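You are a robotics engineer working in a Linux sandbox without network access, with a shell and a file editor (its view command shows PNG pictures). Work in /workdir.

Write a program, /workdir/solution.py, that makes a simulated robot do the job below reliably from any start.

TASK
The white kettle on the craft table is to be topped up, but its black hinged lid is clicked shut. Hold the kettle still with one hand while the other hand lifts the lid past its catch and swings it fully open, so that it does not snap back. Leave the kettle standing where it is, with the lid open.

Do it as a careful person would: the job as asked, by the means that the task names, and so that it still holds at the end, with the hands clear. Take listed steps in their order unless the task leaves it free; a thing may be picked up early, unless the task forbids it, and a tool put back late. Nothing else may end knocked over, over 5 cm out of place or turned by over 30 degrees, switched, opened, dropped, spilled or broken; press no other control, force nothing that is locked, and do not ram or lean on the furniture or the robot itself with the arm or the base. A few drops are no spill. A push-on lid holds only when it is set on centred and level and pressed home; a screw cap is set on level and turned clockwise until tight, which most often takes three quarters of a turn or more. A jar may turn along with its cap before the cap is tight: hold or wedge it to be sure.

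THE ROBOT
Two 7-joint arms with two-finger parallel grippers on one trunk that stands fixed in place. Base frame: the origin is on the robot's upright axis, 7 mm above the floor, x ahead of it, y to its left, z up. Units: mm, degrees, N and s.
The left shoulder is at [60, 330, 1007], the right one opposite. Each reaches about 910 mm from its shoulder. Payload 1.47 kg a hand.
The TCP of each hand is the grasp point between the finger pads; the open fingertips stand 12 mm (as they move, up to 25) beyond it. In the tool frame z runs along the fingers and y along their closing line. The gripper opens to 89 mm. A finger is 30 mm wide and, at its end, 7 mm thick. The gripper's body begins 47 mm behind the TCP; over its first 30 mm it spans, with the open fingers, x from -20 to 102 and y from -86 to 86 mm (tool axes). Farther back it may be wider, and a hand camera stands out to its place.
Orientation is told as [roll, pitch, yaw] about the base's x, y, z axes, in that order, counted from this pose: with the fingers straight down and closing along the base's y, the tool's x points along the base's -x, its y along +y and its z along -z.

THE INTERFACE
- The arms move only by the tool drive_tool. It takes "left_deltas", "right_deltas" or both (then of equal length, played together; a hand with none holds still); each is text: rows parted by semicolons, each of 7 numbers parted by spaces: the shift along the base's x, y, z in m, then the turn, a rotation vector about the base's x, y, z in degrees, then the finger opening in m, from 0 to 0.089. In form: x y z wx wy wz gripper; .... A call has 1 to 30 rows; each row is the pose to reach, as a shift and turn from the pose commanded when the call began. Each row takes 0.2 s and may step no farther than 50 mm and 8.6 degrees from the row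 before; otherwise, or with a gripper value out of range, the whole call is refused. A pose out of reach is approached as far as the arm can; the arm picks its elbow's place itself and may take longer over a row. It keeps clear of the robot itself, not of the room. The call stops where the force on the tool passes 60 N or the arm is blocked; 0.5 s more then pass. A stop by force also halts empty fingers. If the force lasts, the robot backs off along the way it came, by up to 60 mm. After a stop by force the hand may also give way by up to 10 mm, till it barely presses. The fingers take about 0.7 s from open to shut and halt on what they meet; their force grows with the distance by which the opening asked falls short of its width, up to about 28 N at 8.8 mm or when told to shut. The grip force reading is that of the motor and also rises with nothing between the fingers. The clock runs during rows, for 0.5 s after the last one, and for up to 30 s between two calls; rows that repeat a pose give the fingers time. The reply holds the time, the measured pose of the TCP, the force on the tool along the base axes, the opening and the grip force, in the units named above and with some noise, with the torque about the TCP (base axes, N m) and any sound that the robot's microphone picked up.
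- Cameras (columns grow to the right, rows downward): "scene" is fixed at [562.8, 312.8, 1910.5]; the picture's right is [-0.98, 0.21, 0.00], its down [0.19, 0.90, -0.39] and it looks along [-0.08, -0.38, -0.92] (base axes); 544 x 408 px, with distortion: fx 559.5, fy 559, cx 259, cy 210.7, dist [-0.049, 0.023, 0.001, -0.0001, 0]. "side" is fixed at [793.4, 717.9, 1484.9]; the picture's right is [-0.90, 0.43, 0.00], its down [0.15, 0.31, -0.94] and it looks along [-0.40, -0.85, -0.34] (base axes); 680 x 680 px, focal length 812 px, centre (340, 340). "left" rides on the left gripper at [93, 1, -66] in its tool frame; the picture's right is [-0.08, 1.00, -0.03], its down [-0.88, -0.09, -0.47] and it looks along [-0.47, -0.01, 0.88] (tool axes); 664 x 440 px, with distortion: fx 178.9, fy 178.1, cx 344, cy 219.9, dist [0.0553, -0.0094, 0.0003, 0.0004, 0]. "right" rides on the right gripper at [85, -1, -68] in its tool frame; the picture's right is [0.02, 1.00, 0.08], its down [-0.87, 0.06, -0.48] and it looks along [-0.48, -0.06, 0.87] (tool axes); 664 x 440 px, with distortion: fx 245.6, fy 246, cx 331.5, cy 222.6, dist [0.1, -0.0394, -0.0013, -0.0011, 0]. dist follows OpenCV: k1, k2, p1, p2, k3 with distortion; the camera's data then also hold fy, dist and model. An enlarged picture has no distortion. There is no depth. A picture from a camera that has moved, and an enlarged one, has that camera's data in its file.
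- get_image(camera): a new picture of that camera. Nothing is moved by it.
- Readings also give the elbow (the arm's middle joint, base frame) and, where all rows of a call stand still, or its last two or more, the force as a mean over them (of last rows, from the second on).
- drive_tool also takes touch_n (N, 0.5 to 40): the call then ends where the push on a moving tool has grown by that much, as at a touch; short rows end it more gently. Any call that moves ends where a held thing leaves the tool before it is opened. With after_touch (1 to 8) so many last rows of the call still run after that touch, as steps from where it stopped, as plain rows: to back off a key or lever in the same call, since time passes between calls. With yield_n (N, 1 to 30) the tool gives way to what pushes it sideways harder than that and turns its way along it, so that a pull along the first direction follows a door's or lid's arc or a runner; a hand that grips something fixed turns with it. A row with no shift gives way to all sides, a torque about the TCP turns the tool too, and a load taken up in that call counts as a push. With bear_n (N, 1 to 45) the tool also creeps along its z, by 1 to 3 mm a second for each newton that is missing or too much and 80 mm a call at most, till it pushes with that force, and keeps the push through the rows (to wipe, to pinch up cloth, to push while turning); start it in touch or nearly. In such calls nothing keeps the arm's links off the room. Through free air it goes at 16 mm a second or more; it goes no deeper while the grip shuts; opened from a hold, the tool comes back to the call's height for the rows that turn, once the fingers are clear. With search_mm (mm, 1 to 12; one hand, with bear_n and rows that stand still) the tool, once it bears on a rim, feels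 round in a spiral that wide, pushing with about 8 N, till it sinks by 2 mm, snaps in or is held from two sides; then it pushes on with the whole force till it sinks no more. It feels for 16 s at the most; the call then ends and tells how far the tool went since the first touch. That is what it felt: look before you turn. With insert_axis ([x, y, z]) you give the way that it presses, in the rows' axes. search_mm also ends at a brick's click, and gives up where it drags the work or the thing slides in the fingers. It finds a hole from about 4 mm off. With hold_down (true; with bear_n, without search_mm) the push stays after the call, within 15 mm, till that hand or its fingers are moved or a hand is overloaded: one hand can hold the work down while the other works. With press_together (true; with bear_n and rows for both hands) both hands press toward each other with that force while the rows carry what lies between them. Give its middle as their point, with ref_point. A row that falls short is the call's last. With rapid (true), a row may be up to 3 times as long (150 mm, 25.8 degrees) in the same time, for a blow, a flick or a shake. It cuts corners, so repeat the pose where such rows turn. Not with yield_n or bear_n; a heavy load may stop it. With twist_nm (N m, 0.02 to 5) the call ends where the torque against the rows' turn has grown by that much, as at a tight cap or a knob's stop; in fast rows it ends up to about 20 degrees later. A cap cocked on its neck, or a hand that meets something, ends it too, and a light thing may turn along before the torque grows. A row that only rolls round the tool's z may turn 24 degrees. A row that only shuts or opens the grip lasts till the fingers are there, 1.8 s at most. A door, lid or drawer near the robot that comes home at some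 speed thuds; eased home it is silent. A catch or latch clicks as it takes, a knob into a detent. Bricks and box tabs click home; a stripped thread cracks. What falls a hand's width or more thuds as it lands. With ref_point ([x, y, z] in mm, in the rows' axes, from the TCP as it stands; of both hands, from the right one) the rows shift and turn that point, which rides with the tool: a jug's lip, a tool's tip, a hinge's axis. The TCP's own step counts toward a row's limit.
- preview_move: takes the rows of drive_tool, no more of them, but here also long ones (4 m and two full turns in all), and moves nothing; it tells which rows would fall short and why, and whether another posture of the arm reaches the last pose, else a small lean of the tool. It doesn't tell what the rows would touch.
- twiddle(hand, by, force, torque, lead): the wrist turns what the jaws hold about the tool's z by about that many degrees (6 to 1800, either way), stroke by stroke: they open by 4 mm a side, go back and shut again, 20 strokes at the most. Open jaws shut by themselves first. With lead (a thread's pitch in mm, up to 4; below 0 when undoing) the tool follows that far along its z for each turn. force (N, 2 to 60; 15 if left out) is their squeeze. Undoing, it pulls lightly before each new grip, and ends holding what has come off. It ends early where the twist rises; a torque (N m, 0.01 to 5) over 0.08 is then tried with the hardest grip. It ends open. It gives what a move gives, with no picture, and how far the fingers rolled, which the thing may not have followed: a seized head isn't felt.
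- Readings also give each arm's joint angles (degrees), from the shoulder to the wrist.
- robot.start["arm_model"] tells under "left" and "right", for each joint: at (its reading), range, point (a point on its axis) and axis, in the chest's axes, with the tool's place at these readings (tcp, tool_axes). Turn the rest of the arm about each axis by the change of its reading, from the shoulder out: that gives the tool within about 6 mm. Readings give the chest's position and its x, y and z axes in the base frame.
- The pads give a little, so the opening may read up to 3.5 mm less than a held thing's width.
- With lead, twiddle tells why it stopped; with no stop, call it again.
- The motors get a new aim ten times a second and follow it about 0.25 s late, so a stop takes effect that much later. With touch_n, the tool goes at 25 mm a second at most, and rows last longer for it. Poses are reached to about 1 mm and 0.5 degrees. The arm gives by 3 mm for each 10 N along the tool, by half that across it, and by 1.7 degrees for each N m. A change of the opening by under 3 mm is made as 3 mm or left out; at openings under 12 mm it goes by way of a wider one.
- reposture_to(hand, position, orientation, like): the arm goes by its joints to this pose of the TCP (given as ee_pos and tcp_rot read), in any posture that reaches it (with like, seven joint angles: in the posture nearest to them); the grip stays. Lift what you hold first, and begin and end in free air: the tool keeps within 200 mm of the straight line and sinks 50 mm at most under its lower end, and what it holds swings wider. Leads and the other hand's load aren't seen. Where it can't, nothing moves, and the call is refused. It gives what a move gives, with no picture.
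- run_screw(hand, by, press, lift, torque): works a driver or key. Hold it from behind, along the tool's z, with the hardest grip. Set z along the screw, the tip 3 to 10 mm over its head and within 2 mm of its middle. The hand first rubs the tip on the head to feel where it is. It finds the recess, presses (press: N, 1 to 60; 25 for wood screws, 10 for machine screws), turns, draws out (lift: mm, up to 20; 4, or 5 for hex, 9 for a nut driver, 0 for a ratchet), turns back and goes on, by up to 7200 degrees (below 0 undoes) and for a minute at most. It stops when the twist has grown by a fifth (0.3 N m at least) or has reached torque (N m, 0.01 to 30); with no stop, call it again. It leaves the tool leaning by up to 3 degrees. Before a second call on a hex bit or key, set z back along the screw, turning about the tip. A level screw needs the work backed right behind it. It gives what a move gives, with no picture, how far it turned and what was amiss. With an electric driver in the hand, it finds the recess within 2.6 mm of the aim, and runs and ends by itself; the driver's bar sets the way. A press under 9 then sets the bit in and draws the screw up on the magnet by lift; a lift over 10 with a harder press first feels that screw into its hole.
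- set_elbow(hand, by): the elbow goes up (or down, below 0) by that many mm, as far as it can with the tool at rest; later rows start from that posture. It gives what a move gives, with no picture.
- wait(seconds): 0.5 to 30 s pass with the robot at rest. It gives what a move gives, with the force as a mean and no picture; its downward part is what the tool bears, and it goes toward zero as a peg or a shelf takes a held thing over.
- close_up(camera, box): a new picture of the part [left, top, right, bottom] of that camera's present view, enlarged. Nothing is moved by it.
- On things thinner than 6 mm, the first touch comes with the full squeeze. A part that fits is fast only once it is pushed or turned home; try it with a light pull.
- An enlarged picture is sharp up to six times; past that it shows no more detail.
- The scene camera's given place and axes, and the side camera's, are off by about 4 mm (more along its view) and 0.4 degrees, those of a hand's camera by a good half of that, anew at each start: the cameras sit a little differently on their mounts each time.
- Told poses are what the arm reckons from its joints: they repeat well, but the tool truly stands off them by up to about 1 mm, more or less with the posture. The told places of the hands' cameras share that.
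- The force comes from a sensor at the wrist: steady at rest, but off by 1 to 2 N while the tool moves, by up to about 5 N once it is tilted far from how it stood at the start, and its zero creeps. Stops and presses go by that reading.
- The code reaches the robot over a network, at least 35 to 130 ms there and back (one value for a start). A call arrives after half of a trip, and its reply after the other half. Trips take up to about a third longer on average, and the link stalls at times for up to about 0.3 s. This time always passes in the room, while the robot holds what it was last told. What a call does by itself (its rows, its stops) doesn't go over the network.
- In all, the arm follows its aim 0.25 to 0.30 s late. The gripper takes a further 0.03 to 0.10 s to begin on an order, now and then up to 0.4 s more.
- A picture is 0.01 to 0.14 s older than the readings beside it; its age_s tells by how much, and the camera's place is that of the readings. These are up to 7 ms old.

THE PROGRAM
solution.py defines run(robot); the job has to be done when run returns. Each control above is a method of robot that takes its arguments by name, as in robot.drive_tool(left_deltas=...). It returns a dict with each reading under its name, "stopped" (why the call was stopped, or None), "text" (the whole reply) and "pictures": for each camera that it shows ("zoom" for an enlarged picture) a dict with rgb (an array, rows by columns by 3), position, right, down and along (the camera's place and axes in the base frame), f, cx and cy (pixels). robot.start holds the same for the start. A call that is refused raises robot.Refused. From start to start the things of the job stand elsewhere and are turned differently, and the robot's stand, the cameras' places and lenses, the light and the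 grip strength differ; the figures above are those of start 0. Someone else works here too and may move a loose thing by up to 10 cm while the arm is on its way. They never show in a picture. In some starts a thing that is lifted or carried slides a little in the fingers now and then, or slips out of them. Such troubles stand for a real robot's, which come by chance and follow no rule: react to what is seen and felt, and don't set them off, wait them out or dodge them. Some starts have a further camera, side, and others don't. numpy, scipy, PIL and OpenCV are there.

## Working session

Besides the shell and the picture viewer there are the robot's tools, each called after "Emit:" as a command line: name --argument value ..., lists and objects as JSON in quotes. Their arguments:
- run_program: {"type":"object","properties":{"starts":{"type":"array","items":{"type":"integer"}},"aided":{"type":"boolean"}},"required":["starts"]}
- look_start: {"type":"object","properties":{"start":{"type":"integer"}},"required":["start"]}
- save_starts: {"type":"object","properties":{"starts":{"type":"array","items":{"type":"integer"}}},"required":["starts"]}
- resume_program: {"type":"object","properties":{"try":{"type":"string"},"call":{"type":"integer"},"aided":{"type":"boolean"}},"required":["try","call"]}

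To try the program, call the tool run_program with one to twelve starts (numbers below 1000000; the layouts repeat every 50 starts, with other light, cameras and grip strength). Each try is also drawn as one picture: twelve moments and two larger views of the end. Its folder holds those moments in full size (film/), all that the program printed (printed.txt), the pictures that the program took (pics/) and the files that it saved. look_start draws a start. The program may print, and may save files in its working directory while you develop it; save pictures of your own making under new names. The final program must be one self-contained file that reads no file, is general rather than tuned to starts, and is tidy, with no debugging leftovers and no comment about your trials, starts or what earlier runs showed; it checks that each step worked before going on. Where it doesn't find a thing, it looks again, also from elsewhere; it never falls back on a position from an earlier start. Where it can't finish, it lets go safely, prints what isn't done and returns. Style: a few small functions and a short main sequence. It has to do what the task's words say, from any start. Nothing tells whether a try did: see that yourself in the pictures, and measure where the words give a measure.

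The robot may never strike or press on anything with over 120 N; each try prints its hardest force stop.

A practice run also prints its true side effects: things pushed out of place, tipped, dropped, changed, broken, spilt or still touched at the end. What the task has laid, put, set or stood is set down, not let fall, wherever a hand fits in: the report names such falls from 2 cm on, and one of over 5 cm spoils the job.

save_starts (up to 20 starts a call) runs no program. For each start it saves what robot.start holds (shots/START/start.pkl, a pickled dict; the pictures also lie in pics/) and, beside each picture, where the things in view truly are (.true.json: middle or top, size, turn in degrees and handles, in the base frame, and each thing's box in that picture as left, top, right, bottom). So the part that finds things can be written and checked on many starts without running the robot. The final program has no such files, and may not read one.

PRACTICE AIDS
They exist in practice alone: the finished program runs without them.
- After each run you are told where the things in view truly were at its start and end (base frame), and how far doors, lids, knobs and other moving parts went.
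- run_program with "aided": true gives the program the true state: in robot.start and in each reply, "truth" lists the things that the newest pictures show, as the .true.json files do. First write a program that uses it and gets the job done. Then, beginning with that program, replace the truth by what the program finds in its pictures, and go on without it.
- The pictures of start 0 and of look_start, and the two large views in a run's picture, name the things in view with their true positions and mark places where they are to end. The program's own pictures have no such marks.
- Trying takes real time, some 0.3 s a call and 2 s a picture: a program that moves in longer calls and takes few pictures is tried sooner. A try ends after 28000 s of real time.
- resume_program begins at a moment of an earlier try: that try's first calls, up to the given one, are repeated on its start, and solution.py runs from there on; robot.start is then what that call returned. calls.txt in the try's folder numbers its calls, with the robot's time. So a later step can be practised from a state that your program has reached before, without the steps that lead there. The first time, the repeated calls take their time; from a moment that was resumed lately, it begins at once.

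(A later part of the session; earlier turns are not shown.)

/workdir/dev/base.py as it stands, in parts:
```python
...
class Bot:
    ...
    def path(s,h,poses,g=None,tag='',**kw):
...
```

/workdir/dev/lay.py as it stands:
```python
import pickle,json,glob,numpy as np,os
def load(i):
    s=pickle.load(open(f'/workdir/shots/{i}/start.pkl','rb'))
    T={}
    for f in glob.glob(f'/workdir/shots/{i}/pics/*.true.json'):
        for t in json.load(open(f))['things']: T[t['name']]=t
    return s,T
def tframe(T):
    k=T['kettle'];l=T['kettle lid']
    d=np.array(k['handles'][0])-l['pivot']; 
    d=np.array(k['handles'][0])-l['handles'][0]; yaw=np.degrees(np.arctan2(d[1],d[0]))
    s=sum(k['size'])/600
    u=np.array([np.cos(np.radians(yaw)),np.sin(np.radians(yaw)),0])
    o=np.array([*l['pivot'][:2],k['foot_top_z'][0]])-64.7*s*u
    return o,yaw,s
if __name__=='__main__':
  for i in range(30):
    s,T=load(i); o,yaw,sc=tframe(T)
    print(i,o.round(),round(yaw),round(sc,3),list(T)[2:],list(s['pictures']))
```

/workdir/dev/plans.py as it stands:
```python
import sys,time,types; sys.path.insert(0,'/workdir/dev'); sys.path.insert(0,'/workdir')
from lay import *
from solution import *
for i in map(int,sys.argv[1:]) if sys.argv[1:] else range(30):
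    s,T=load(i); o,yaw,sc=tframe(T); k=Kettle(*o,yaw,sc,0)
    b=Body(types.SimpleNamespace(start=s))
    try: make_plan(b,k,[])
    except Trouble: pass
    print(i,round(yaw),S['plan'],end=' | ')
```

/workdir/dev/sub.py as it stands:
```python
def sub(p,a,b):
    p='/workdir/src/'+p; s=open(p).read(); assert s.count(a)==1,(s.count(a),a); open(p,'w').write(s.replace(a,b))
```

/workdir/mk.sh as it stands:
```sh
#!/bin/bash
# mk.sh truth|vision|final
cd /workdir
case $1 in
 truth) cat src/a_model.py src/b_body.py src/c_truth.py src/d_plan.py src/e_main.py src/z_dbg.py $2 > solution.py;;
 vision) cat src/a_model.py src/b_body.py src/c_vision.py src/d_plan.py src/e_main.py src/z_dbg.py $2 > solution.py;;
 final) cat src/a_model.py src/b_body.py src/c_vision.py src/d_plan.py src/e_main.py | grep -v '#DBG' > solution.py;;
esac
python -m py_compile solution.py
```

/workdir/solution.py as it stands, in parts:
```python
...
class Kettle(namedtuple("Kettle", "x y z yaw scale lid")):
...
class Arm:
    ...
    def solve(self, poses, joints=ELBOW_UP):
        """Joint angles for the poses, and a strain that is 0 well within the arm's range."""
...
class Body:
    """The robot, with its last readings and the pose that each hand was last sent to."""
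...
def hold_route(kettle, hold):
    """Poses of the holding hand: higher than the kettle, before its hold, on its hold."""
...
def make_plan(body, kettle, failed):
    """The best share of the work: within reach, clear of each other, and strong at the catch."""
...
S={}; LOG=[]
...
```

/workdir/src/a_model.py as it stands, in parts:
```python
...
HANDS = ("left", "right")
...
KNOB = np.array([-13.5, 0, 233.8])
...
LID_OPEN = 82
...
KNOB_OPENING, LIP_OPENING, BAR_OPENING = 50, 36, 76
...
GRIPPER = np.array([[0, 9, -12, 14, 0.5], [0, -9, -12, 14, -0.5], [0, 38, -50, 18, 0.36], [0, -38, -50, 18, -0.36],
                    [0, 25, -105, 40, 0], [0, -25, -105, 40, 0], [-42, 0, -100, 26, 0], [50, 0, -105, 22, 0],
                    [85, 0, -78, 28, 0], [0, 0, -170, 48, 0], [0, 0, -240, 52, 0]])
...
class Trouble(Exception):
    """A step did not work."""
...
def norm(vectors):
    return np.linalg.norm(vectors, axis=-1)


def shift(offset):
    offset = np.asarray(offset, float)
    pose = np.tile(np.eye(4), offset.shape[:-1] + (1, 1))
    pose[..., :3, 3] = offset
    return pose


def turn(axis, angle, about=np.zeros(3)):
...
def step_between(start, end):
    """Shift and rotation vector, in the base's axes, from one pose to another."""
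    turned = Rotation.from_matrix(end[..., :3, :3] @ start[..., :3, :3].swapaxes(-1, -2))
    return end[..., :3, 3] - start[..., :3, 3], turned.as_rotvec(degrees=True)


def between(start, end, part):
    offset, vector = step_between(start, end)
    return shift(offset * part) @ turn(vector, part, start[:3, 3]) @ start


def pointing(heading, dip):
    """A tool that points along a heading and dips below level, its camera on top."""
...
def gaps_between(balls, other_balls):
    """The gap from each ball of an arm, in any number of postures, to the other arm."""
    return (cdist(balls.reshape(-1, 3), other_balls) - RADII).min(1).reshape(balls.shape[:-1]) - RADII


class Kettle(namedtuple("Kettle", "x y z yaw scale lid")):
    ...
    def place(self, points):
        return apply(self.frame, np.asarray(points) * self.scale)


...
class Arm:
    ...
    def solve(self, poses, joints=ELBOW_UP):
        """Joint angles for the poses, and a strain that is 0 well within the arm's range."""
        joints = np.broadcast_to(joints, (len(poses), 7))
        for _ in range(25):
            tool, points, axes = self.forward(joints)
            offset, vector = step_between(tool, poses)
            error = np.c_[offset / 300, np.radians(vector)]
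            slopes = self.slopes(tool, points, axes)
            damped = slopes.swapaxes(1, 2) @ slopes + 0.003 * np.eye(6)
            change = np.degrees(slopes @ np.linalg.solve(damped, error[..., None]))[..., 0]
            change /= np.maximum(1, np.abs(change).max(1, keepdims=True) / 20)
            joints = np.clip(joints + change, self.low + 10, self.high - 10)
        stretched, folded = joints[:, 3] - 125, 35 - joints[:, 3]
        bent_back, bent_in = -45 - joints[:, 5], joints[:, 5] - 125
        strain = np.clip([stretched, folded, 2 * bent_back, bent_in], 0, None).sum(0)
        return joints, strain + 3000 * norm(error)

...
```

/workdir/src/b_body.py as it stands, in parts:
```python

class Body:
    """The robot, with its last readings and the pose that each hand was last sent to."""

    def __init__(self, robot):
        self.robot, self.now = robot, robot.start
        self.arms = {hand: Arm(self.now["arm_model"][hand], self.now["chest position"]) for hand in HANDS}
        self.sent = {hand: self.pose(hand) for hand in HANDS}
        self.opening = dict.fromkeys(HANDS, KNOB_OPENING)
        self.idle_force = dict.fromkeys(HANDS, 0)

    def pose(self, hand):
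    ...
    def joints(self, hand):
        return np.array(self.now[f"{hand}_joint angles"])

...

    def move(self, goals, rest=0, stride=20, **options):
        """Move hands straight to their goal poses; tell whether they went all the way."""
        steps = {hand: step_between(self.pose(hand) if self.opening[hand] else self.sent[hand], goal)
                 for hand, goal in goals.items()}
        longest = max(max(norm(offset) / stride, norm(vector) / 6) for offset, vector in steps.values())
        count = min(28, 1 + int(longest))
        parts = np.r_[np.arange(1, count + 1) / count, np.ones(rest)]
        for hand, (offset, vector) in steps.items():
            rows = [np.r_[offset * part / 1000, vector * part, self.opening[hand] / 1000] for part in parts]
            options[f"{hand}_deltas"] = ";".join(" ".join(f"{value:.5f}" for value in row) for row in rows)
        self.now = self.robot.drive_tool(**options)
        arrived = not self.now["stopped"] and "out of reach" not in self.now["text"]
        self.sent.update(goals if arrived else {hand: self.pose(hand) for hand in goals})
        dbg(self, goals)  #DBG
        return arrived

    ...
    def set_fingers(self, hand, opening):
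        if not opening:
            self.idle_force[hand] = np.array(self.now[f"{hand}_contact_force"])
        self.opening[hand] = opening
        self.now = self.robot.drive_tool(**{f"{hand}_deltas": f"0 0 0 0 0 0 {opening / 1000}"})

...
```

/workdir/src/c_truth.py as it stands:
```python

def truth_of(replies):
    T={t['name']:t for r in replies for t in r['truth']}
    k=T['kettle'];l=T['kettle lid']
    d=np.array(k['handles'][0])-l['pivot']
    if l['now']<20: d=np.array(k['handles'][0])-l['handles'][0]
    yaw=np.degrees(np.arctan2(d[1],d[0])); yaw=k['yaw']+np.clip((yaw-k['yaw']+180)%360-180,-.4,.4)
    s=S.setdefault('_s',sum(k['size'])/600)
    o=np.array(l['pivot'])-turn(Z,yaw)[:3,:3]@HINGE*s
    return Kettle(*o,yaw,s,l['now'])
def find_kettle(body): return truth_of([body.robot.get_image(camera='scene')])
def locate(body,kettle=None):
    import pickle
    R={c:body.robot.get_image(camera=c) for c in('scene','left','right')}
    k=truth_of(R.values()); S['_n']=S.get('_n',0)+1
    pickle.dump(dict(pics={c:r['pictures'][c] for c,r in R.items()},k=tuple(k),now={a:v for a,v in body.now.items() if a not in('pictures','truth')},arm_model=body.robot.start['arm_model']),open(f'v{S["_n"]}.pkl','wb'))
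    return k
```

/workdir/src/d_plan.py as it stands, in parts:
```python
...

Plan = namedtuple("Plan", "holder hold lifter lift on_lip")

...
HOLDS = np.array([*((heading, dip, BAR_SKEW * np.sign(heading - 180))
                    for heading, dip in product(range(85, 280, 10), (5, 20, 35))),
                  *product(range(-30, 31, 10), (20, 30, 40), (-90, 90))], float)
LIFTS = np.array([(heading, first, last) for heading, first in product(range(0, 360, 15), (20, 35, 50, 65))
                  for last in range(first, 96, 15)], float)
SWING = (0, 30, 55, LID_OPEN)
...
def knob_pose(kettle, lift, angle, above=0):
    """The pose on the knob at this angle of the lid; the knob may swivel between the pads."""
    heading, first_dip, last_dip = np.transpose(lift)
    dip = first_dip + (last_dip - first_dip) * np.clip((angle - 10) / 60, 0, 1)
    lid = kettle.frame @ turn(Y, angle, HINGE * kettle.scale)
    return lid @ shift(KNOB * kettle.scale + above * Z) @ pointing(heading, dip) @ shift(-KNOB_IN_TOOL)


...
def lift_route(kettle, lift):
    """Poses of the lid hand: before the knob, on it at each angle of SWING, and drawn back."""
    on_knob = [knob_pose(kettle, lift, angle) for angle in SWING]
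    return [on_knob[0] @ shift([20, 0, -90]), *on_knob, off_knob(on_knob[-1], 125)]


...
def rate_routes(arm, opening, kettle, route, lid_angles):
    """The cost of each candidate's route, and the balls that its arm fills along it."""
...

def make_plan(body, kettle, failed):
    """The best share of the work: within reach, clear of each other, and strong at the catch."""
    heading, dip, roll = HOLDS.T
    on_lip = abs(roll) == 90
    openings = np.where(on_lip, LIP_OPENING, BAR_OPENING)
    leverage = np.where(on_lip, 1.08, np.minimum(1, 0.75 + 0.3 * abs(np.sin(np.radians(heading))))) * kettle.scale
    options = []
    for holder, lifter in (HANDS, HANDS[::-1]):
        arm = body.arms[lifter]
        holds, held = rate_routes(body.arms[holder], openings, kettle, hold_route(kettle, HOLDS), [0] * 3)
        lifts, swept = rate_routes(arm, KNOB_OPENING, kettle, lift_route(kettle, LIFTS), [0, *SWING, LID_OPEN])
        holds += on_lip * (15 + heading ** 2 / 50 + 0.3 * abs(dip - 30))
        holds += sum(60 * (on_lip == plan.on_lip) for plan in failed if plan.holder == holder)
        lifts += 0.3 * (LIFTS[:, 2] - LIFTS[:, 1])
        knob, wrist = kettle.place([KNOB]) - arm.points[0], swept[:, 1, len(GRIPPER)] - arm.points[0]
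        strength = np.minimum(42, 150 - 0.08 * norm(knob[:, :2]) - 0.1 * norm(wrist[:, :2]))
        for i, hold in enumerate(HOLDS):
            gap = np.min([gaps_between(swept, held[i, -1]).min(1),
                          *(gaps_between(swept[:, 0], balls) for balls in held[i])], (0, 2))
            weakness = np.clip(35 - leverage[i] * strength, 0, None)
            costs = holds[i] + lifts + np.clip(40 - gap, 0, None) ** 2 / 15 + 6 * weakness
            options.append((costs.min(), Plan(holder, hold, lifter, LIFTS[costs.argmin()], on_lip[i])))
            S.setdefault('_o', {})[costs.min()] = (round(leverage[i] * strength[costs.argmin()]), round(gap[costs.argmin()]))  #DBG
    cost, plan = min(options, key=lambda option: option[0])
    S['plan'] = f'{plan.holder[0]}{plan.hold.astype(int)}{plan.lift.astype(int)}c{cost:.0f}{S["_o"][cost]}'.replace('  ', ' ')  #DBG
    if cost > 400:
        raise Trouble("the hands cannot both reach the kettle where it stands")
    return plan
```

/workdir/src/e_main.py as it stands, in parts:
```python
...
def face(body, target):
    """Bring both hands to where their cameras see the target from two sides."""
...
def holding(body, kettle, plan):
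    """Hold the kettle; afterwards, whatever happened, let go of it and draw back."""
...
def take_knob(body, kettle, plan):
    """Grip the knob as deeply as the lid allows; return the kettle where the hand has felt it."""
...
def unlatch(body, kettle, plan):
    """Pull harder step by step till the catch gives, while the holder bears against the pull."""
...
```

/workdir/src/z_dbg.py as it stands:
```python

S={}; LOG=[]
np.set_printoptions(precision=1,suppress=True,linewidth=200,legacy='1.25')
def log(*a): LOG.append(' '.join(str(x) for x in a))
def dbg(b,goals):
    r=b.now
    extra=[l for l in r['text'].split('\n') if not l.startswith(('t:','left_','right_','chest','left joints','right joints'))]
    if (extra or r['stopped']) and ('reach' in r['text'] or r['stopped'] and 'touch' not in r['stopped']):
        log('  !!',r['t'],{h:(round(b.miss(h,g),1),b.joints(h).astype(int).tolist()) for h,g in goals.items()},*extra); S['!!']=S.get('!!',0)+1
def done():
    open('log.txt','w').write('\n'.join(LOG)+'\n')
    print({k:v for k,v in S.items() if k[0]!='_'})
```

View /workdir/runs/026_start29/film.png

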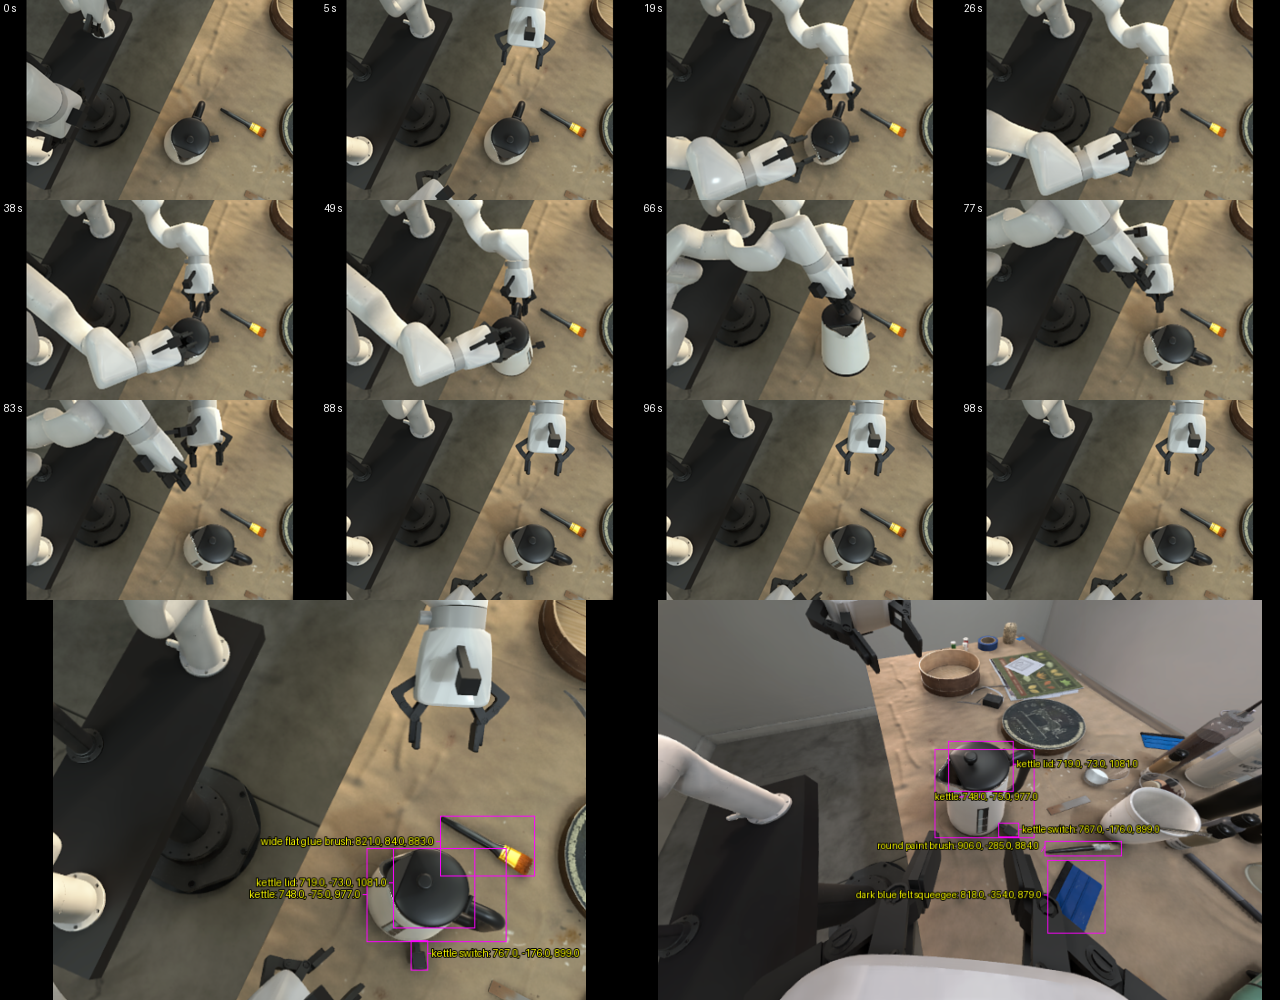

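```bash
cd /workdir && for s in 6 16 19 25 15; do echo == $s; grep -E '^ (u|s)' runs/026_start$s/log.txt | awk '/^ u/{a[n++]=$0} /^ s/{if(!d){for(i=(n>4?n-4:0);i<n;i++)print a[i]; d=1}; if(k++<3)print}' | cut -c1-200; done
```

```text
== 6
 u [-0.6  3.1 20.7] -9.7 [1.9 2.6] [-1.4 -2.2 31.3] ang 2.3 push 29.0 H [  4.6 -16.7] [-1.  -3.1] [ -0.6   2.6 -23.5] 21.6 46.4
 u [ 0.   4.  23.4] -10.9 [4.  4.3] [-2.2 -0.9 32.3] ang 4.2 push 29.2 H [  4.8 -18.8] [-0.6 -4.1] [  0.2   2.  -25. ] 21.6 47.6
 u [ 1.   4.5 26.4] -12.1 [5.3 5.2] [-2.1 -1.2 34.3] ang 5.3 push 30.8 H [  4.8 -21.1] [-0.8 -5.4] [ -0.    2.  -27.9] 21.6 48.8
 u [ 2.   5.  29.4] -13.3 [10.2 30.8] [-8.3  7.1  6.4] ang 24.5 push -0.8 H [  4.8 -22.9] [-5.3 -2.8] [  9.    0.2 -31.6] 20.4 48.0
 s 30 -4.8 [ 2.6 -0.6 -5.1] [0. 0. 0.] [ 2.1 -0.4 -0.1] 21.6
 s 42 -3.1 [ 2.3 -1.  -3.2] [0. 0. 0.] [ 1.2 -0.7 -0.1] 21.6
 s 54 -2.3 [ 1.  -1.2 -2.4] [0. 0. 0.] [ 3.1 -0.6  0. ] 21.6
== 16
 u [ 3.9 -0.8  8.7] 0.0 [-0.4  0.1] [ 4.3  0.8 21.1] ang -0.1 push 21.4 H [ -5.2 -15.8] [-1.  -0.6] [ -3.   -0.9 -14.5] 22.8 8.1
 u [ 4.8 -1.1 10.5] 0.0 [-1.  0.] [ 5.7  0.2 23.5] ang -0.3 push 24.1 H [ -6.6 -17.7] [-1.6 -1. ] [ -5.    0.1 -15.4] 22.8 8.1
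 u [ 5.3 -1.2 12.3] 0.0 [-1.2  0.2] [ 6.2 -0.1 25.3] ang -0.3 push 26.0 H [ -7.5 -20.1] [-1.8 -1.4] [ -5.2   0.1 -18.3] 22.8 8.1
 u [ 5.9 -1.2 14.4] 0.0 [ 5.  18.4] [ 2.2 -3.6  0.5] ang 14.2 push 1.6 H [ -8.5 -21.9] [-3.3 -2.7] [ -5.6  -1.  -18.7] 22.1 8.1
 s 19 -6.4 [-1.5 -3.5 -6.3] [0. 0. 0.] [ 3.9  0.2 -1.1] 22.3
 s 31 -5.4 [-2.8 -3.3 -5.2] [0. 0. 0.] [ 5.1  0.5 -1.3] 22.3
 s 43 -4.5 [-3.9 -2.3 -4.2] [0. 0. 0.] [ 5.3  0.5 -1.5] 22.3
== 19
 u [ 1.2 -0.6  4.5] 0.0 [1.1 0.4] [ 3.2 -0.2 13.5] ang 0.5 push 13.8 H [-1.1 -7.5] [-0.2  0.5] [-3.5  0.  -6.4] 25.3 11.7
 u [ 1.4 -0.5  5.1] 0.0 [1.4 0.5] [ 4.6  1.  14.2] ang 0.6 push 14.9 H [-1.3 -9.7] [-0.   0.5] [-2.9 -0.7 -8.3] 25.3 11.2
 u [ 1.3 -0.9  6.6] 0.0 [0.8 0.3] [ 4.1  0.  17.3] ang 0.3 push 17.7 H [ -1.9 -11.8] [-0.7 -0.2] [-4.   0.  -9.8] 25.3 11.2
 u [ 1.7 -0.9  7.8] 0.0 [2.4 9.4] [-1.7 -3.   1.7] ang 6.6 push 0.9 H [ -2.4 -14.2] [-1.4 -0.2] [ -3.7   0.6 -11.4] 25.3 11.2
 s 12 -4.8 [-0.9 -1.6 -4.8] [0. 0. 0.] [ 4.5 -0.9 -1. ] 25.3
 s 24 -3.6 [ 0.  -0.4 -3.6] [0. 0. 0.] [ 4.5 -0.9 -1.1] 25.3
 s 36 -3.4 [ 0.8 -0.9 -3.5] [0. 0. 0.] [ 4.3 -0.6 -1.1] 25.3
== 25
 u [-0.3  1.7  3. ] -1.0 [0.3 0.3] [ 0.3 -1.4  9.6] ang 0.2 push 9.2 H [ 0.6 -2.9] [0.  1.5] [-2.2  1.7 -5.9] 24.4 43.2
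 u [-0.4  2.3  4.3] -1.6 [0.4 0.5] [-1.  -1.5 11.3] ang 0.3 push 10.4 H [ 1.6 -4.4] [0.  1.1] [ 1.4  0.2 -8. ] 24.4 43.2
 u [0. 3. 6.] -2.2 [0.3 1. ] [-1.1 -2.4 14.3] ang 0.6 push 13.2 H [ 1.  -5.9] [-0.5  1.4] [-0.3  0.8 -9.3] 24.4 43.6
 u [0.5 4.1 7.4] -3.0 [ 2.4 13. ] [-2.9  1.3  1.6] ang 9.0 push 0.1 H [ 1.1 -7.6] [-1.8  2.2] [  1.3   1.7 -12.2] 24.4 43.9
 s 14 -1.4 [ 0.  -1.2 -1.4] [0. 0. 0.] [-2.4  2.8 -3.8] 24.4
 s 26 0.5 [ 0.7 -1.4  0.5] [0. 0. 0.] [-2.1  1.4 -4.1] 24.4
 s 38 2.0 [ 1.2 -2.2  2. ] [0. 0. 0.] [-2.9  0.9 -3.9] 24.4
== 15
 u [0.1 1.1 5. ] -1.8 [-0.9  0.9] [-0.3  0.2 13.9] ang 0.4 push 13.1 H [ 0.7 -4.7] [-0.6  2.1] [-0.3 -0.6 -7.7] 25.2 44.7
 u [0.2 1.  5.5] -2.2 [-0.9  0.9] [ 0.   0.6 14.2] ang 0.4 push 13.5 H [ 0.9 -6.3] [-0.6  2. ] [-1.  -0.8 -8.9] 25.2 45.2
 u [0.2 0.8 7. ] -2.6 [-0.3  0.9] [-0.6  0.5 16.3] ang 0.5 push 15.3 H [ 1.4 -8.2] [-0.2  1.4] [ -0.9  -0.4 -10.5] 25.2 45.2
 u [0.5 0.5 8.7] -3.0 [ 2.4 12.8] [-6.9  1.5  2.7] ang 8.7 push -0.7 H [  1.8 -10.2] [-1.   2.4] [  1.6  -0.1 -12.2] 25.2 45.5
 s 14 -0.4 [-3.3  2.  -0.2] [0. 0. 0.] [ 1.3 -0.2 -3.8] 25.2
 s 26 0.7 [ 3.8 -0.1  0.7] [-0.1 -0.  -0.1] [-0.1 -1.2 -4. ] 25.2
 s 38 1.0 [ 3.1 -1.2  1. ] [0.1 0.  0.2] [-0.  -0.5 -3.7] 25.2
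```

```bash
cd /workdir && python - <<'E'
import sys; sys.path.insert(0,'dev')
from sub import sub
sub('d_plan.py','''    leverage = np.where(on_lip, 1.08, np.minimum(1, 0.75 + 0.3 * abs(np.sin(np.radians(heading))))) * kettle.scale
''','''    leverage = np.where(on_lip, 1.08, 1) * kettle.scale
    firmness = np.interp(abs(heading - 180), [5, 25, 45, 55], [14, 17, 32, 36])
''')
sub('d_plan.py','''np.clip(35 - leverage[i] * strength, 0, None)''','''np.clip(35 - np.minimum(leverage[i] * strength, firmness[i]), 0, None)''')
E
./mk.sh truth; python dev/plans.py
```

```text
0 6 r[-20 30 -90][255 20 20]c61(45, 26) | 1 101 r[-10 40 90][210 65 65]c23(46, 38) | 2 -86 l[ 20 30 -90][135 50 50]c25(45, 38) | 3 -39 l[-20 30 -90][105 20 20]c50(41, 21) | 4 -88 l[ 10 40 -90][150 50 50]c23(40, 39) | 5 79 r[20 30 90][165 65 65]c25(40, 39) | 6 -127 r[245 35 36][45 20 20]c0(35, 49) | 7 138 l[115  5 -36][300 20 20]c0(43, 118) | 8 -109 l[105  5 -36][165 65 80]c17(38, 42) | 9 -91 l[ 10 40 -90][150 50 50]c23(42, 38) | 10 -33 l[-20 30 -90][105 20 20]c52(40, 20) | 11 177 l[115 20 -36][165 65 95]c37(38, 53) | 12 43 r[20 30 90][255 20 20]c48(42, 21) | 13 155 l[115  5 -36][165 65 80]c5(38, 39) | 14 121 l[125  5 -36][330 20 20]c0(35, 107) | 15 -177 r[255 20 36][195 65 80]c30(43, 48) | 16 -34 l[-20 20 -90][105 20 20]c54(41, 26) | 17 94 r[245  5 36][165 65 80]c5(37, 42) | 18 70 r[255  5 36][270 65 65]c4(38, 44) | 19 -22 l[-20 30 -90][105 20 20]c77(46, 27) | 20 -17 l[20 30 90][105 20 20]c39(46, 26) | 21 -156 r[245  5 36][165 65 80]c5(38, 45) | 22 108 r[-20 30 90][195 65 65]c24(41, 39) | 23 -173 l[125 20 -36][165 50 95]c37(38, 47) | 24 -69 l[10 40 90][150 50 50]c23(45, 43) | 25 -111 r[ 95 20 -36][30 20 20]c1(41, 50) | 26 -104 r[105 20 -36][30 20 20]c4(39, 42) | 27 -25 l[-20 20 -90][105 20 20]c66(37, 26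) | 28 167 l[115  5 -36][210 50 80]c9(36, 41) | 29 90 r[265 20 36][180 35 80]c17(37, 35) | 
```

```bash
cd /workdir && cat > dev/why8.py <<'E'
import sys,time,types; sys.path.insert(0,'/workdir/dev'); sys.path.insert(0,'/workdir')
from lay import *
from solution import *
for i in map(int,sys.argv[1:]):
    s,T=load(i); o,yaw,sc=tframe(T); k=Kettle(*o,yaw,sc,0)
    b=Body(types.SimpleNamespace(start=s))
    p=make_plan(b,k,[]); print(i,k,S['plan'])
    arm=b.arms[p.holder]; j=arm.ELBOW_UP
    for pose in hold_route(k,p.hold):
        j,st=arm.solve(pose[None],j); print(pose[:3,3],j,st)
print(arm.low,arm.high)
E
python dev/why8.py 8 25 26; head -30 runs/026_start8/calls.txt | cut -c1-200
```

```text
8 Kettle(x=644.2901015210412, y=-185.3727304974626, z=828.0, yaw=-109.1252260207871, scale=0.91, lid=0) l[105  5 -36][165 65 80]c17(38, 42)
[ 501.6 -291.4 1101. ] [[  36.2   51.4   57.9   75.  -128.3   88.3  139.8]] [0.]
[ 501.6 -291.4  935.3] [[  39.1   63.3   50.5   78.4 -135.    91.   154. ]] [0.]
[ 601.  -298.6  926.6] [[  39.9   72.9   47.8   57.  -139.8   76.9  147.7]] [0.]
25 Kettle(x=664.7403674343944, y=79.30331115244051, z=894.0, yaw=-110.9797532027351, scale=0.9816666666666667, lid=0) r[ 95 20 -36][30 20 20]c1(41, 50)
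[ 524.4  -14.8 1188.5] [[ -2.9  -8.1  52.3 110.9 -69.1  60.   61.3]] [0.]
[ 524.4  -14.8 1035.6] [[ -3.5   6.4  58.7 122.7 -88.3  66.6  85.4]] [0.]
[ 614.7  -40.7 1001.4] [[  -5.2   21.1   53.   115.2 -102.9   66.3   86. ]] [0.]
26 Kettle(x=666.7250386161368, y=103.00772788175107, z=834.0, yaw=-104.24346057354784, scale=0.925, lid=0) r[105 20 -36][30 20 20]c4(39, 42)
[ 539.   -16.6 1111.5] [[-29.  -21.3  62.  126.  -76.7  20.6  69.6]] [1.]
[539.  -16.6 969.5] [[ -63.3  -19.2  101.9  129.3 -106.7   27.6  106.9]] [4.3]
[632.9 -15.4 935.3] [[ -93.6  -36.3  119.9  110.8 -115.6   15.5  121.3]] [0.]
[-175. -116. -175.   -3. -175.  -95. -175.] [175. 118. 175. 181. 175. 178. 175.]
1 0.1 s get_image
2 2.1 s reposture_to
3 4.3 s reposture_to
4 4.3 s get_image
5 4.4 s get_image
6 4.4 s get_image
7 13.3 s drive_tool
8 13.4 s get_image
9 17.2 s reposture_to
10 19.7 s reposture_to
11 19.8 s get_image
12 19.8 s get_image
13 19.9 s get_image
14 29.5 s drive_tool
15 29.5 s get_image
16 33.4 s reposture_to
17 35.4 s reposture_to
18 35.4 s get_image
19 35.5 s get_image
20 35.6 s get_image
21 43.6 s drive_tool
22 44.6 s drive_tool
23 44.6 s get_image
24 44.7 s get_image
25 44.8 s get_image
26 50.8 s drive_tool
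27 52.0 s drive_tool
28 52.0 s get_image
29 52.1 s get_image
30 52.2 s get_image
```

```bash
cd /workdir && grep -rl preview_move dev runs/*/calls.txt 2>/dev/null | head; python - <<'E'
import sys; sys.path.insert(0,'dev')
from sub import sub
sub('a_model.py','''def between(start, end, part):
    offset, vector = step_between(start, end)
    return shift(offset * part) @ turn(vector, part, start[:3, 3]) @ start


''','')
sub('a_model.py','stretched, folded = joints[:, 3] - 125, 35 - joints[:, 3]','stretched, folded = 35 - joints[:, 3], joints[:, 3] - 125')
sub('b_body.py','''

class Body:''','''

def as_rows(steps, opening):
    rows = [np.r_[offset / 1000, vector, opening / 1000] for offset, vector in steps]
    return ";".join(" ".join(f"{value:.5f}" for value in row) for row in rows)


class Body:''')
sub('b_body.py','''            rows = [np.r_[offset * part / 1000, vector * part, self.opening[hand] / 1000] for part in parts]
            options[f"{hand}_deltas"] = ";".join(" ".join(f"{value:.5f}" for value in row) for row in rows)
''','''            options[f"{hand}_deltas"] = as_rows([(offset * part, vector * part) for part in parts], self.opening[hand])
''')
sub('b_body.py','''    def move(self, goals''','''    def can_follow(self, hand, route):
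        rows = as_rows([step_between(self.pose(hand), pose) for pose in route], self.opening[hand])
        log(hand, self.robot.preview_move(**{f"{hand}_deltas": rows})["text"])  #DBG
        return "short by" not in self.robot.preview_move(**{f"{hand}_deltas": rows})["text"]

    def move(self, goals''')
E
cat > dev/t1.py <<'E'
def run(robot):
    body=Body(robot)
    face(body, find_kettle(body).place([150 * Z])[0])
    k=find_kettle(body)
    p=make_plan(body,k,[])
    print(body.can_follow(p.holder,hold_route(k,p.hold)),body.can_follow(p.lifter,lift_route(k,p.lift)))
    print(LOG[-2:]); done()
E
./mk.sh truth dev/t1.py
```

```text
runs/005_start0/calls.txtTraceback (most recent call last):
  File "<stdin>", line 10, in <module>
  File "/workdir/dev/sub.py", line 2, in sub
    p='/workdir/src/'+p; s=open(p).read(); assert s.count(a)==1,(s.count(a),a); open(p,'w').write(s.replace(a,b))
                                                  ^^^^^^^^^^^^^
AssertionError: (0, '\n\nclass Body:')
```

Emit:
run_program --starts '[8,19,26]' --aided true

```text
start 8: the program crashed; ended at 4 s after 4 calls; force stops 0; side effects: none; picture: runs/027_start8/film.png
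truly, at the start (base frame, mm): kettle middle [634.0, -214.0, 921.0], turned -109.0 degrees; kettle lid middle [643.0, -188.0, 1018.0], turned to -0.0 degrees (shut 0.0, open 82.0)
truly, at the end (base frame, mm): kettle middle [634.0, -214.0, 921.0], turned -109.0 degrees; kettle lid middle [643.0, -188.0, 1018.0], turned to -0.0 degrees (shut 0.0, open 82.0); kettle switch middle [539.0, -206.0, 849.0], turned to -0.0 degrees (shut 0.0, open 14.0); wide flat glue brush middle [912.0, 69.0, 833.0], turned 17.0 degrees
truly, parts that move: kettle lid turns from 0 (shut) to 82 (open) degrees: -0 at the start, -0 to -0 on the way, -0 at the end; kettle switch turns from 0 (shut) to 14 (open) degrees: -0 at the start, -0 to -0 on the way, -0 at the end
Traceback (most recent call last):
  File "solution.py", line 613, in run
    print(body.can_follow(p.holder,hold_route(k,p.hold)),body.can_follow(p.lifter,lift_route(k,p.lift)))
          ^^^^^^^^^^^^^^^
AttributeError: 'Body' object has no attribute 'can_follow'

start 19: the program crashed; ended at 4 s after 4 calls; force stops 0; side effects: none; picture: runs/027_start19/film.png
truly, at the start (base frame, mm): kettle middle [689.0, -211.0, 1015.0], turned -21.0 degrees; kettle lid middle [661.0, -199.0, 1122.0], turned to -0.0 degrees (shut 0.0, open 82.0)
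truly, at the end (base frame, mm): kettle middle [689.0, -211.0, 1015.0], turned -21.0 degrees; kettle lid middle [661.0, -199.0, 1122.0], turned to -0.0 degrees (shut 0.0, open 82.0); kettle switch middle [675.0, -316.0, 934.0], turned to -0.0 degrees (shut 0.0, open 14.0)
truly, parts that move: kettle lid turns from 0 (shut) to 82 (open) degrees: -0 at the start, -0 to -0 on the way, -0 at the end; kettle switch turns from 0 (shut) to 14 (open) degrees: -0 at the start, -0 to -0 on the way, -0 at the end
Traceback (most recent call last):
  File "solution.py", line 613, in run
    print(body.can_follow(p.holder,hold_route(k,p.hold)),body.can_follow(p.lifter,lift_route(k,p.lift)))
          ^^^^^^^^^^^^^^^
AttributeError: 'Body' object has no attribute 'can_follow'

start 26: the program crashed; ended at 4 s after 4 calls; force stops 0; side effects: none; picture: runs/027_start26/film.png
truly, at the start (base frame, mm): kettle middle [659.0, 74.0, 929.0], turned -104.0 degrees; kettle lid middle [666.0, 100.0, 1027.0], turned to -0.0 degrees (shut 0.0, open 82.0); kettle switch middle [563.0, 73.0, 855.0], turned to -0.0 degrees (shut 0.0, open 14.0)
truly, at the end (base frame, mm): kettle middle [659.0, 74.0, 929.0], turned -104.0 degrees; kettle lid middle [666.0, 100.0, 1027.0], turned to -0.0 degrees (shut 0.0, open 82.0); kettle switch middle [563.0, 73.0, 855.0], turned to -0.0 degrees (shut 0.0, open 14.0); dark blue felt squeegee middle [883.0, -211.0, 837.0], turned -115.0 degrees; wide flat glue brush middle [855.0, 183.0, 840.0], turned -17.0 degrees; round paint brush middle [926.0, -154.0, 841.0], turned -14.0 degrees
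truly, parts that move: kettle lid turns from 0 (shut) to 82 (open) degrees: -0 at the start, -0 to -0 on the way, -0 at the end; kettle switch turns from 0 (shut) to 14 (open) degrees: -0 at the start, -0 to -0 on the way, -0 at the end
Traceback (most recent call last):
  File "solution.py", line 613, in run
    print(body.can_follow(p.holder,hold_route(k,p.hold)),body.can_follow(p.lifter,lift_route(k,p.lift)))
          ^^^^^^^^^^^^^^^
AttributeError: 'Body' object has no attribute 'can_follow'
```

```bash
cd /workdir && python - <<'E'
import sys; sys.path.insert(0,'dev')
from sub import sub
sub('b_body.py','''class Body:''','''def as_rows(steps, opening):
    rows = [np.r_[offset / 1000, vector, opening / 1000] for offset, vector in steps]
    return ";".join(" ".join(f"{value:.5f}" for value in row) for row in rows)


class Body:''')
sub('b_body.py','''            rows = [np.r_[offset * part / 1000, vector * part, self.opening[hand] / 1000] for part in parts]
            options[f"{hand}_deltas"] = ";".join(" ".join(f"{value:.5f}" for value in row) for row in rows)
''','''            options[f"{hand}_deltas"] = as_rows([(offset * part, vector * part) for part in parts], self.opening[hand])
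''')
sub('b_body.py','''    def move(self, goals''','''    def can_follow(self, hand, route):
        rows = as_rows([step_between(self.pose(hand), pose) for pose in route], self.opening[hand])
        log(hand, self.robot.preview_move(**{f"{hand}_deltas": rows})["text"])  #DBG
        return "short by" not in self.robot.preview_move(**{f"{hand}_deltas": rows})["text"]

    def move(self, goals''')
E
./mk.sh truth dev/t1.py && grep -c can_follow solution.py
```

```text
2
```

Emit:
run_program --starts '[8,19]' --aided true

```text
start 8: the program ran to its end; ended at 8 s after 8 calls; force stops 0; side effects: none; picture: runs/028_start8/film.png
truly, at the start (base frame, mm): kettle middle [634.0, -214.0, 921.0], turned -109.0 degrees; kettle lid middle [643.0, -188.0, 1018.0], turned to -0.0 degrees (shut 0.0, open 82.0)
truly, at the end (base frame, mm): kettle middle [634.0, -214.0, 921.0], turned -109.0 degrees; kettle lid middle [643.0, -188.0, 1018.0], turned to -0.0 degrees (shut 0.0, open 82.0); kettle switch middle [539.0, -206.0, 849.0], turned to -0.0 degrees (shut 0.0, open 14.0); wide flat glue brush middle [912.0, 69.0, 833.0], turned 17.0 degrees
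truly, parts that move: kettle lid turns from 0 (shut) to 82 (open) degrees: -0 at the start, -0 to -0 on the way, -0 at the end; kettle switch turns from 0 (shut) to 14 (open) degrees: -0 at the start, -0 to -0 on the way, -0 at the end
False True
['left left hand would fall short: row 1, 2, 3 (row 1: the arm is stretched; short by 36.0 mm and 11.0 degrees; another posture of the arm reaches the last pose)', 'right every row is in reach']
{'plan': 'l[105  5 -36][180 65 80]c17(38, 45)'}

start 19: the program ran to its end; ended at 7 s after 8 calls; force stops 0; side effects: none; picture: runs/028_start19/film.png
truly, at the start (base frame, mm): kettle middle [689.0, -211.0, 1015.0], turned -21.0 degrees; kettle lid middle [661.0, -199.0, 1122.0], turned to -0.0 degrees (shut 0.0, open 82.0)
truly, at the end (base frame, mm): kettle middle [689.0, -211.0, 1015.0], turned -21.0 degrees; kettle lid middle [661.0, -199.0, 1122.0], turned to -0.0 degrees (shut 0.0, open 82.0); kettle switch middle [675.0, -316.0, 934.0], turned to -0.0 degrees (shut 0.0, open 14.0)
truly, parts that move: kettle lid turns from 0 (shut) to 82 (open) degrees: -0 at the start, -0 to -0 on the way, -0 at the end; kettle switch turns from 0 (shut) to 14 (open) degrees: -0 at the start, -0 to -0 on the way, -0 at the end
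True True
['left every row is in reach', 'right every row is in reach']
{'plan': 'l[-20 30 -90][105 20 20]c90(46, 27)'}
```

```bash
cd /workdir && python - <<'E'
import sys; sys.path.insert(0,'dev')
from sub import sub
sub('b_body.py','''        log(hand, self.robot.preview_move(**{f"{hand}_deltas": rows})["text"])  #DBG
        return "short by" not in self.robot.preview_move''','''        S['pv'] = S.get('pv', 0) + 1  #DBG
        return "fall short" not in self.robot.preview_move''')
s=open('src/d_plan.py').read()
s=s[:s.index('def make_plan')]+'''def rate_plans(kettle, holding_arm, lifting_arm):
    """The cost of each hold with each lift: low within reach, clear of each other, and strong at the catch."""
    heading, dip, _ = HOLDS.T
    openings = np.where(ON_LIP, LIP_OPENING, BAR_OPENING)
    holds, held = rate_routes(holding_arm, openings, kettle, hold_route(kettle, HOLDS), [0] * 3)
    holds += ON_LIP * (15 + heading ** 2 / 50 + 0.3 * abs(dip - 30))
    lifts, swept = rate_routes(lifting_arm, KNOB_OPENING, kettle, lift_route(kettle, LIFTS), [0, *SWING, LID_OPEN])
    lifts += 0.3 * (LIFTS[:, 2] - LIFTS[:, 1])
    gaps = [np.min([gaps_between(swept, route[-1]).min(1), *(gaps_between(swept[:, 0], balls) for balls in route)],
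                   (0, 2)) for route in held]
    knob, wrist = (points - lifting_arm.points[0] for points in (kettle.place([KNOB]), swept[:, 1, len(GRIPPER)]))
    strength = np.minimum(42, 150 - 0.08 * norm(knob[:, :2]) - 0.1 * norm(wrist[:, :2])) * kettle.scale
    firmness = np.interp(abs(heading - 180), [5, 25, 45, 55], [14, 17, 32, 36])  # Held from behind, the bar pivots.
    weakness = np.clip(35 - np.minimum(np.outer(1 + 0.08 * ON_LIP, strength), firmness[:, None]), 0, None)
    return holds[:, None] + lifts + np.clip(np.subtract(40, gaps), 0, None) ** 2 / 15 + 6 * weakness


def make_plan(body, kettle, too_weak):
    """The best share of the work between the hands, avoiding holds that have proved too weak."""
    shares = HANDS, HANDS[::-1]
    costs = np.array([rate_plans(kettle, *(body.arms[hand] for hand in hands)) for hands in shares])
    for plan in too_weak:
        costs[HANDS.index(plan.holder), abs(HOLDS[:, 0] - plan.hold[0]) < 65] += 100
    for _ in range(100):
        share, i, j = np.unravel_index(costs.argmin(), costs.shape)
        plan = Plan(*shares[share], HOLDS[i], LIFTS[j], ON_LIP[i])
        if costs.min() > 500:
            break
        if not body.can_follow(plan.holder, hold_route(kettle, plan.hold)):
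            costs[share, i] = np.inf
        elif not body.can_follow(plan.lifter, lift_route(kettle, plan.lift)[:-1]):
            costs[share, :, j] = np.inf
        else:
            S.setdefault('plan', []).append(f'{plan.holder[0]}{plan.hold.astype(int)}{plan.lift.astype(int)}c{costs.min():.0f}'.replace('  ', ' '))  #DBG
            return plan
    raise Trouble("the hands cannot both reach the kettle where it stands")
'''
s=s.replace('"holder hold lifter lift on_lip"','"holder lifter hold lift on_lip"')
s=s.replace('LIFTS = np.array(','ON_LIP = abs(HOLDS[:, 2]) == 90\nLIFTS = np.array(')
open('src/d_plan.py','w').write(s)
E
cat > dev/t2.py <<'E'
def run(robot):
    body=Body(robot)
    face(body, find_kettle(body).place([150 * Z])[0])
    kettle=find_kettle(body)
    plan=make_plan(body,kettle,[])
    with holding(body,kettle,plan) as kettle:
        on_hold=body.sent[plan.holder]
        k=take_knob(body,kettle,plan); unlatch(body,k,plan)
        for a in (20,35,50,65,78): body.move({plan.lifter:knob_pose(k,plan.lift,a),plan.holder:on_hold})
        for a in (78,76,74,72,70,68):
            body.move({plan.lifter:knob_pose(k,plan.lift,a)},rest=2)
            a0=find_kettle(body).lid
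            body.set_fingers(plan.lifter,50); body.move({plan.lifter:knob_pose(k,plan.lift,a+4)@shift(-35*Z)}); robot.wait(seconds=3)
            a1=find_kettle(body).lid; print(a,a0,a1)
            if a1<30: break
            body.move({plan.lifter:knob_pose(k,plan.lift,a1)@shift(-35*Z)}); body.move({plan.lifter:knob_pose(k,plan.lift,a1)},rest=2); body.set_fingers(plan.lifter,0)
    done()
E
./mk.sh truth dev/t2.py && echo ok
```

```text
ok
```

Emit:
run_program --starts '[8,14]' --aided true

```text
start 8: the program ran to its end; ended at 80 s after 64 calls; force stops 0; side effects: none; picture: runs/029_start8/film.png
truly, at the start (base frame, mm): kettle middle [634.0, -214.0, 921.0], turned -109.0 degrees; kettle lid middle [643.0, -188.0, 1018.0], turned to -0.0 degrees (shut 0.0, open 82.0)
truly, at the end (base frame, mm): kettle middle [635.0, -212.0, 921.0], turned -109.0 degrees; kettle lid middle [644.0, -187.0, 1021.0], turned to 2.9 degrees (shut 0.0, open 82.0); kettle switch middle [540.0, -204.0, 849.0], turned to 0.0 degrees (shut 0.0, open 14.0); wide flat glue brush middle [912.0, 69.0, 833.0], turned 17.0 degrees; dark blue felt squeegee middle [900.0, -291.0, 830.0], turned -151.0 degrees; round paint brush middle [941.0, -207.0, 835.0], turned -18.0 degrees; clear glue cup middle [1044.0, -50.0, 857.0], turned -136.0 degrees
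truly, parts that move: kettle lid turns from 0 (shut) to 82 (open) degrees: -0 at the start, -0 to 81.7 on the way, 2.9 at the end; kettle switch turns from 0 (shut) to 14 (open) degrees: -0 at the start, -0 to -0 on the way, 0 at the end
78 78.1 81.7
76 75.8 76.0
74 74.1 2.9
{'pv': 3, 'plan': ['l[ 20 30 -90][165 65 65]c24'], 'w': [11.2, 22.8], 'touch': -3.7, 'str': 40, 'tau': 0.33}

start 14: the program ran to its end; ended at 86 s after 62 calls; force stops 0; side effects: none; picture: runs/029_start14/film.png
truly, at the start (base frame, mm): kettle middle [649.0, 18.0, 895.0], turned 121.0 degrees; kettle lid middle [663.0, -5.0, 989.0], turned to -0.0 degrees (shut 0.0, open 82.0)
truly, at the end (base frame, mm): kettle middle [648.0, 18.0, 895.0], turned 122.0 degrees; kettle lid middle [661.0, -4.0, 991.0], turned to 3.0 degrees (shut 0.0, open 82.0); kettle switch middle [713.0, 84.0, 824.0], turned to 0.0 degrees (shut 0.0, open 14.0); wide flat glue brush middle [861.0, 72.0, 809.0], turned -24.0 degrees; short speckled paper offcut middle [929.0, 389.0, 804.0], its own corners [[973.0, 363.0, 804.0], [901.0, 414.0, 804.0], [885.0, 414.0, 804.0], [967.0, 354.0, 804.0]], 100% lying open
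truly, parts that move: kettle lid turns from 0 (shut) to 82 (open) degrees: -0 at the start, -0 to 81.8 on the way, 3 at the end; kettle switch turns from 0 (shut) to 14 (open) degrees: -0 at the start, -0 to -0 on the way, 0 at the end
78 79.7 81.8
76 76.0 76.2
74 73.5 3.0
{'pv': 2, 'plan': ['l[125 20 -36][330 20 20]c0'], 'w': [42.4, 22.0], '!!': 1, 'touch': -3.7, 'str': 41, 'tau': 0.29}
```

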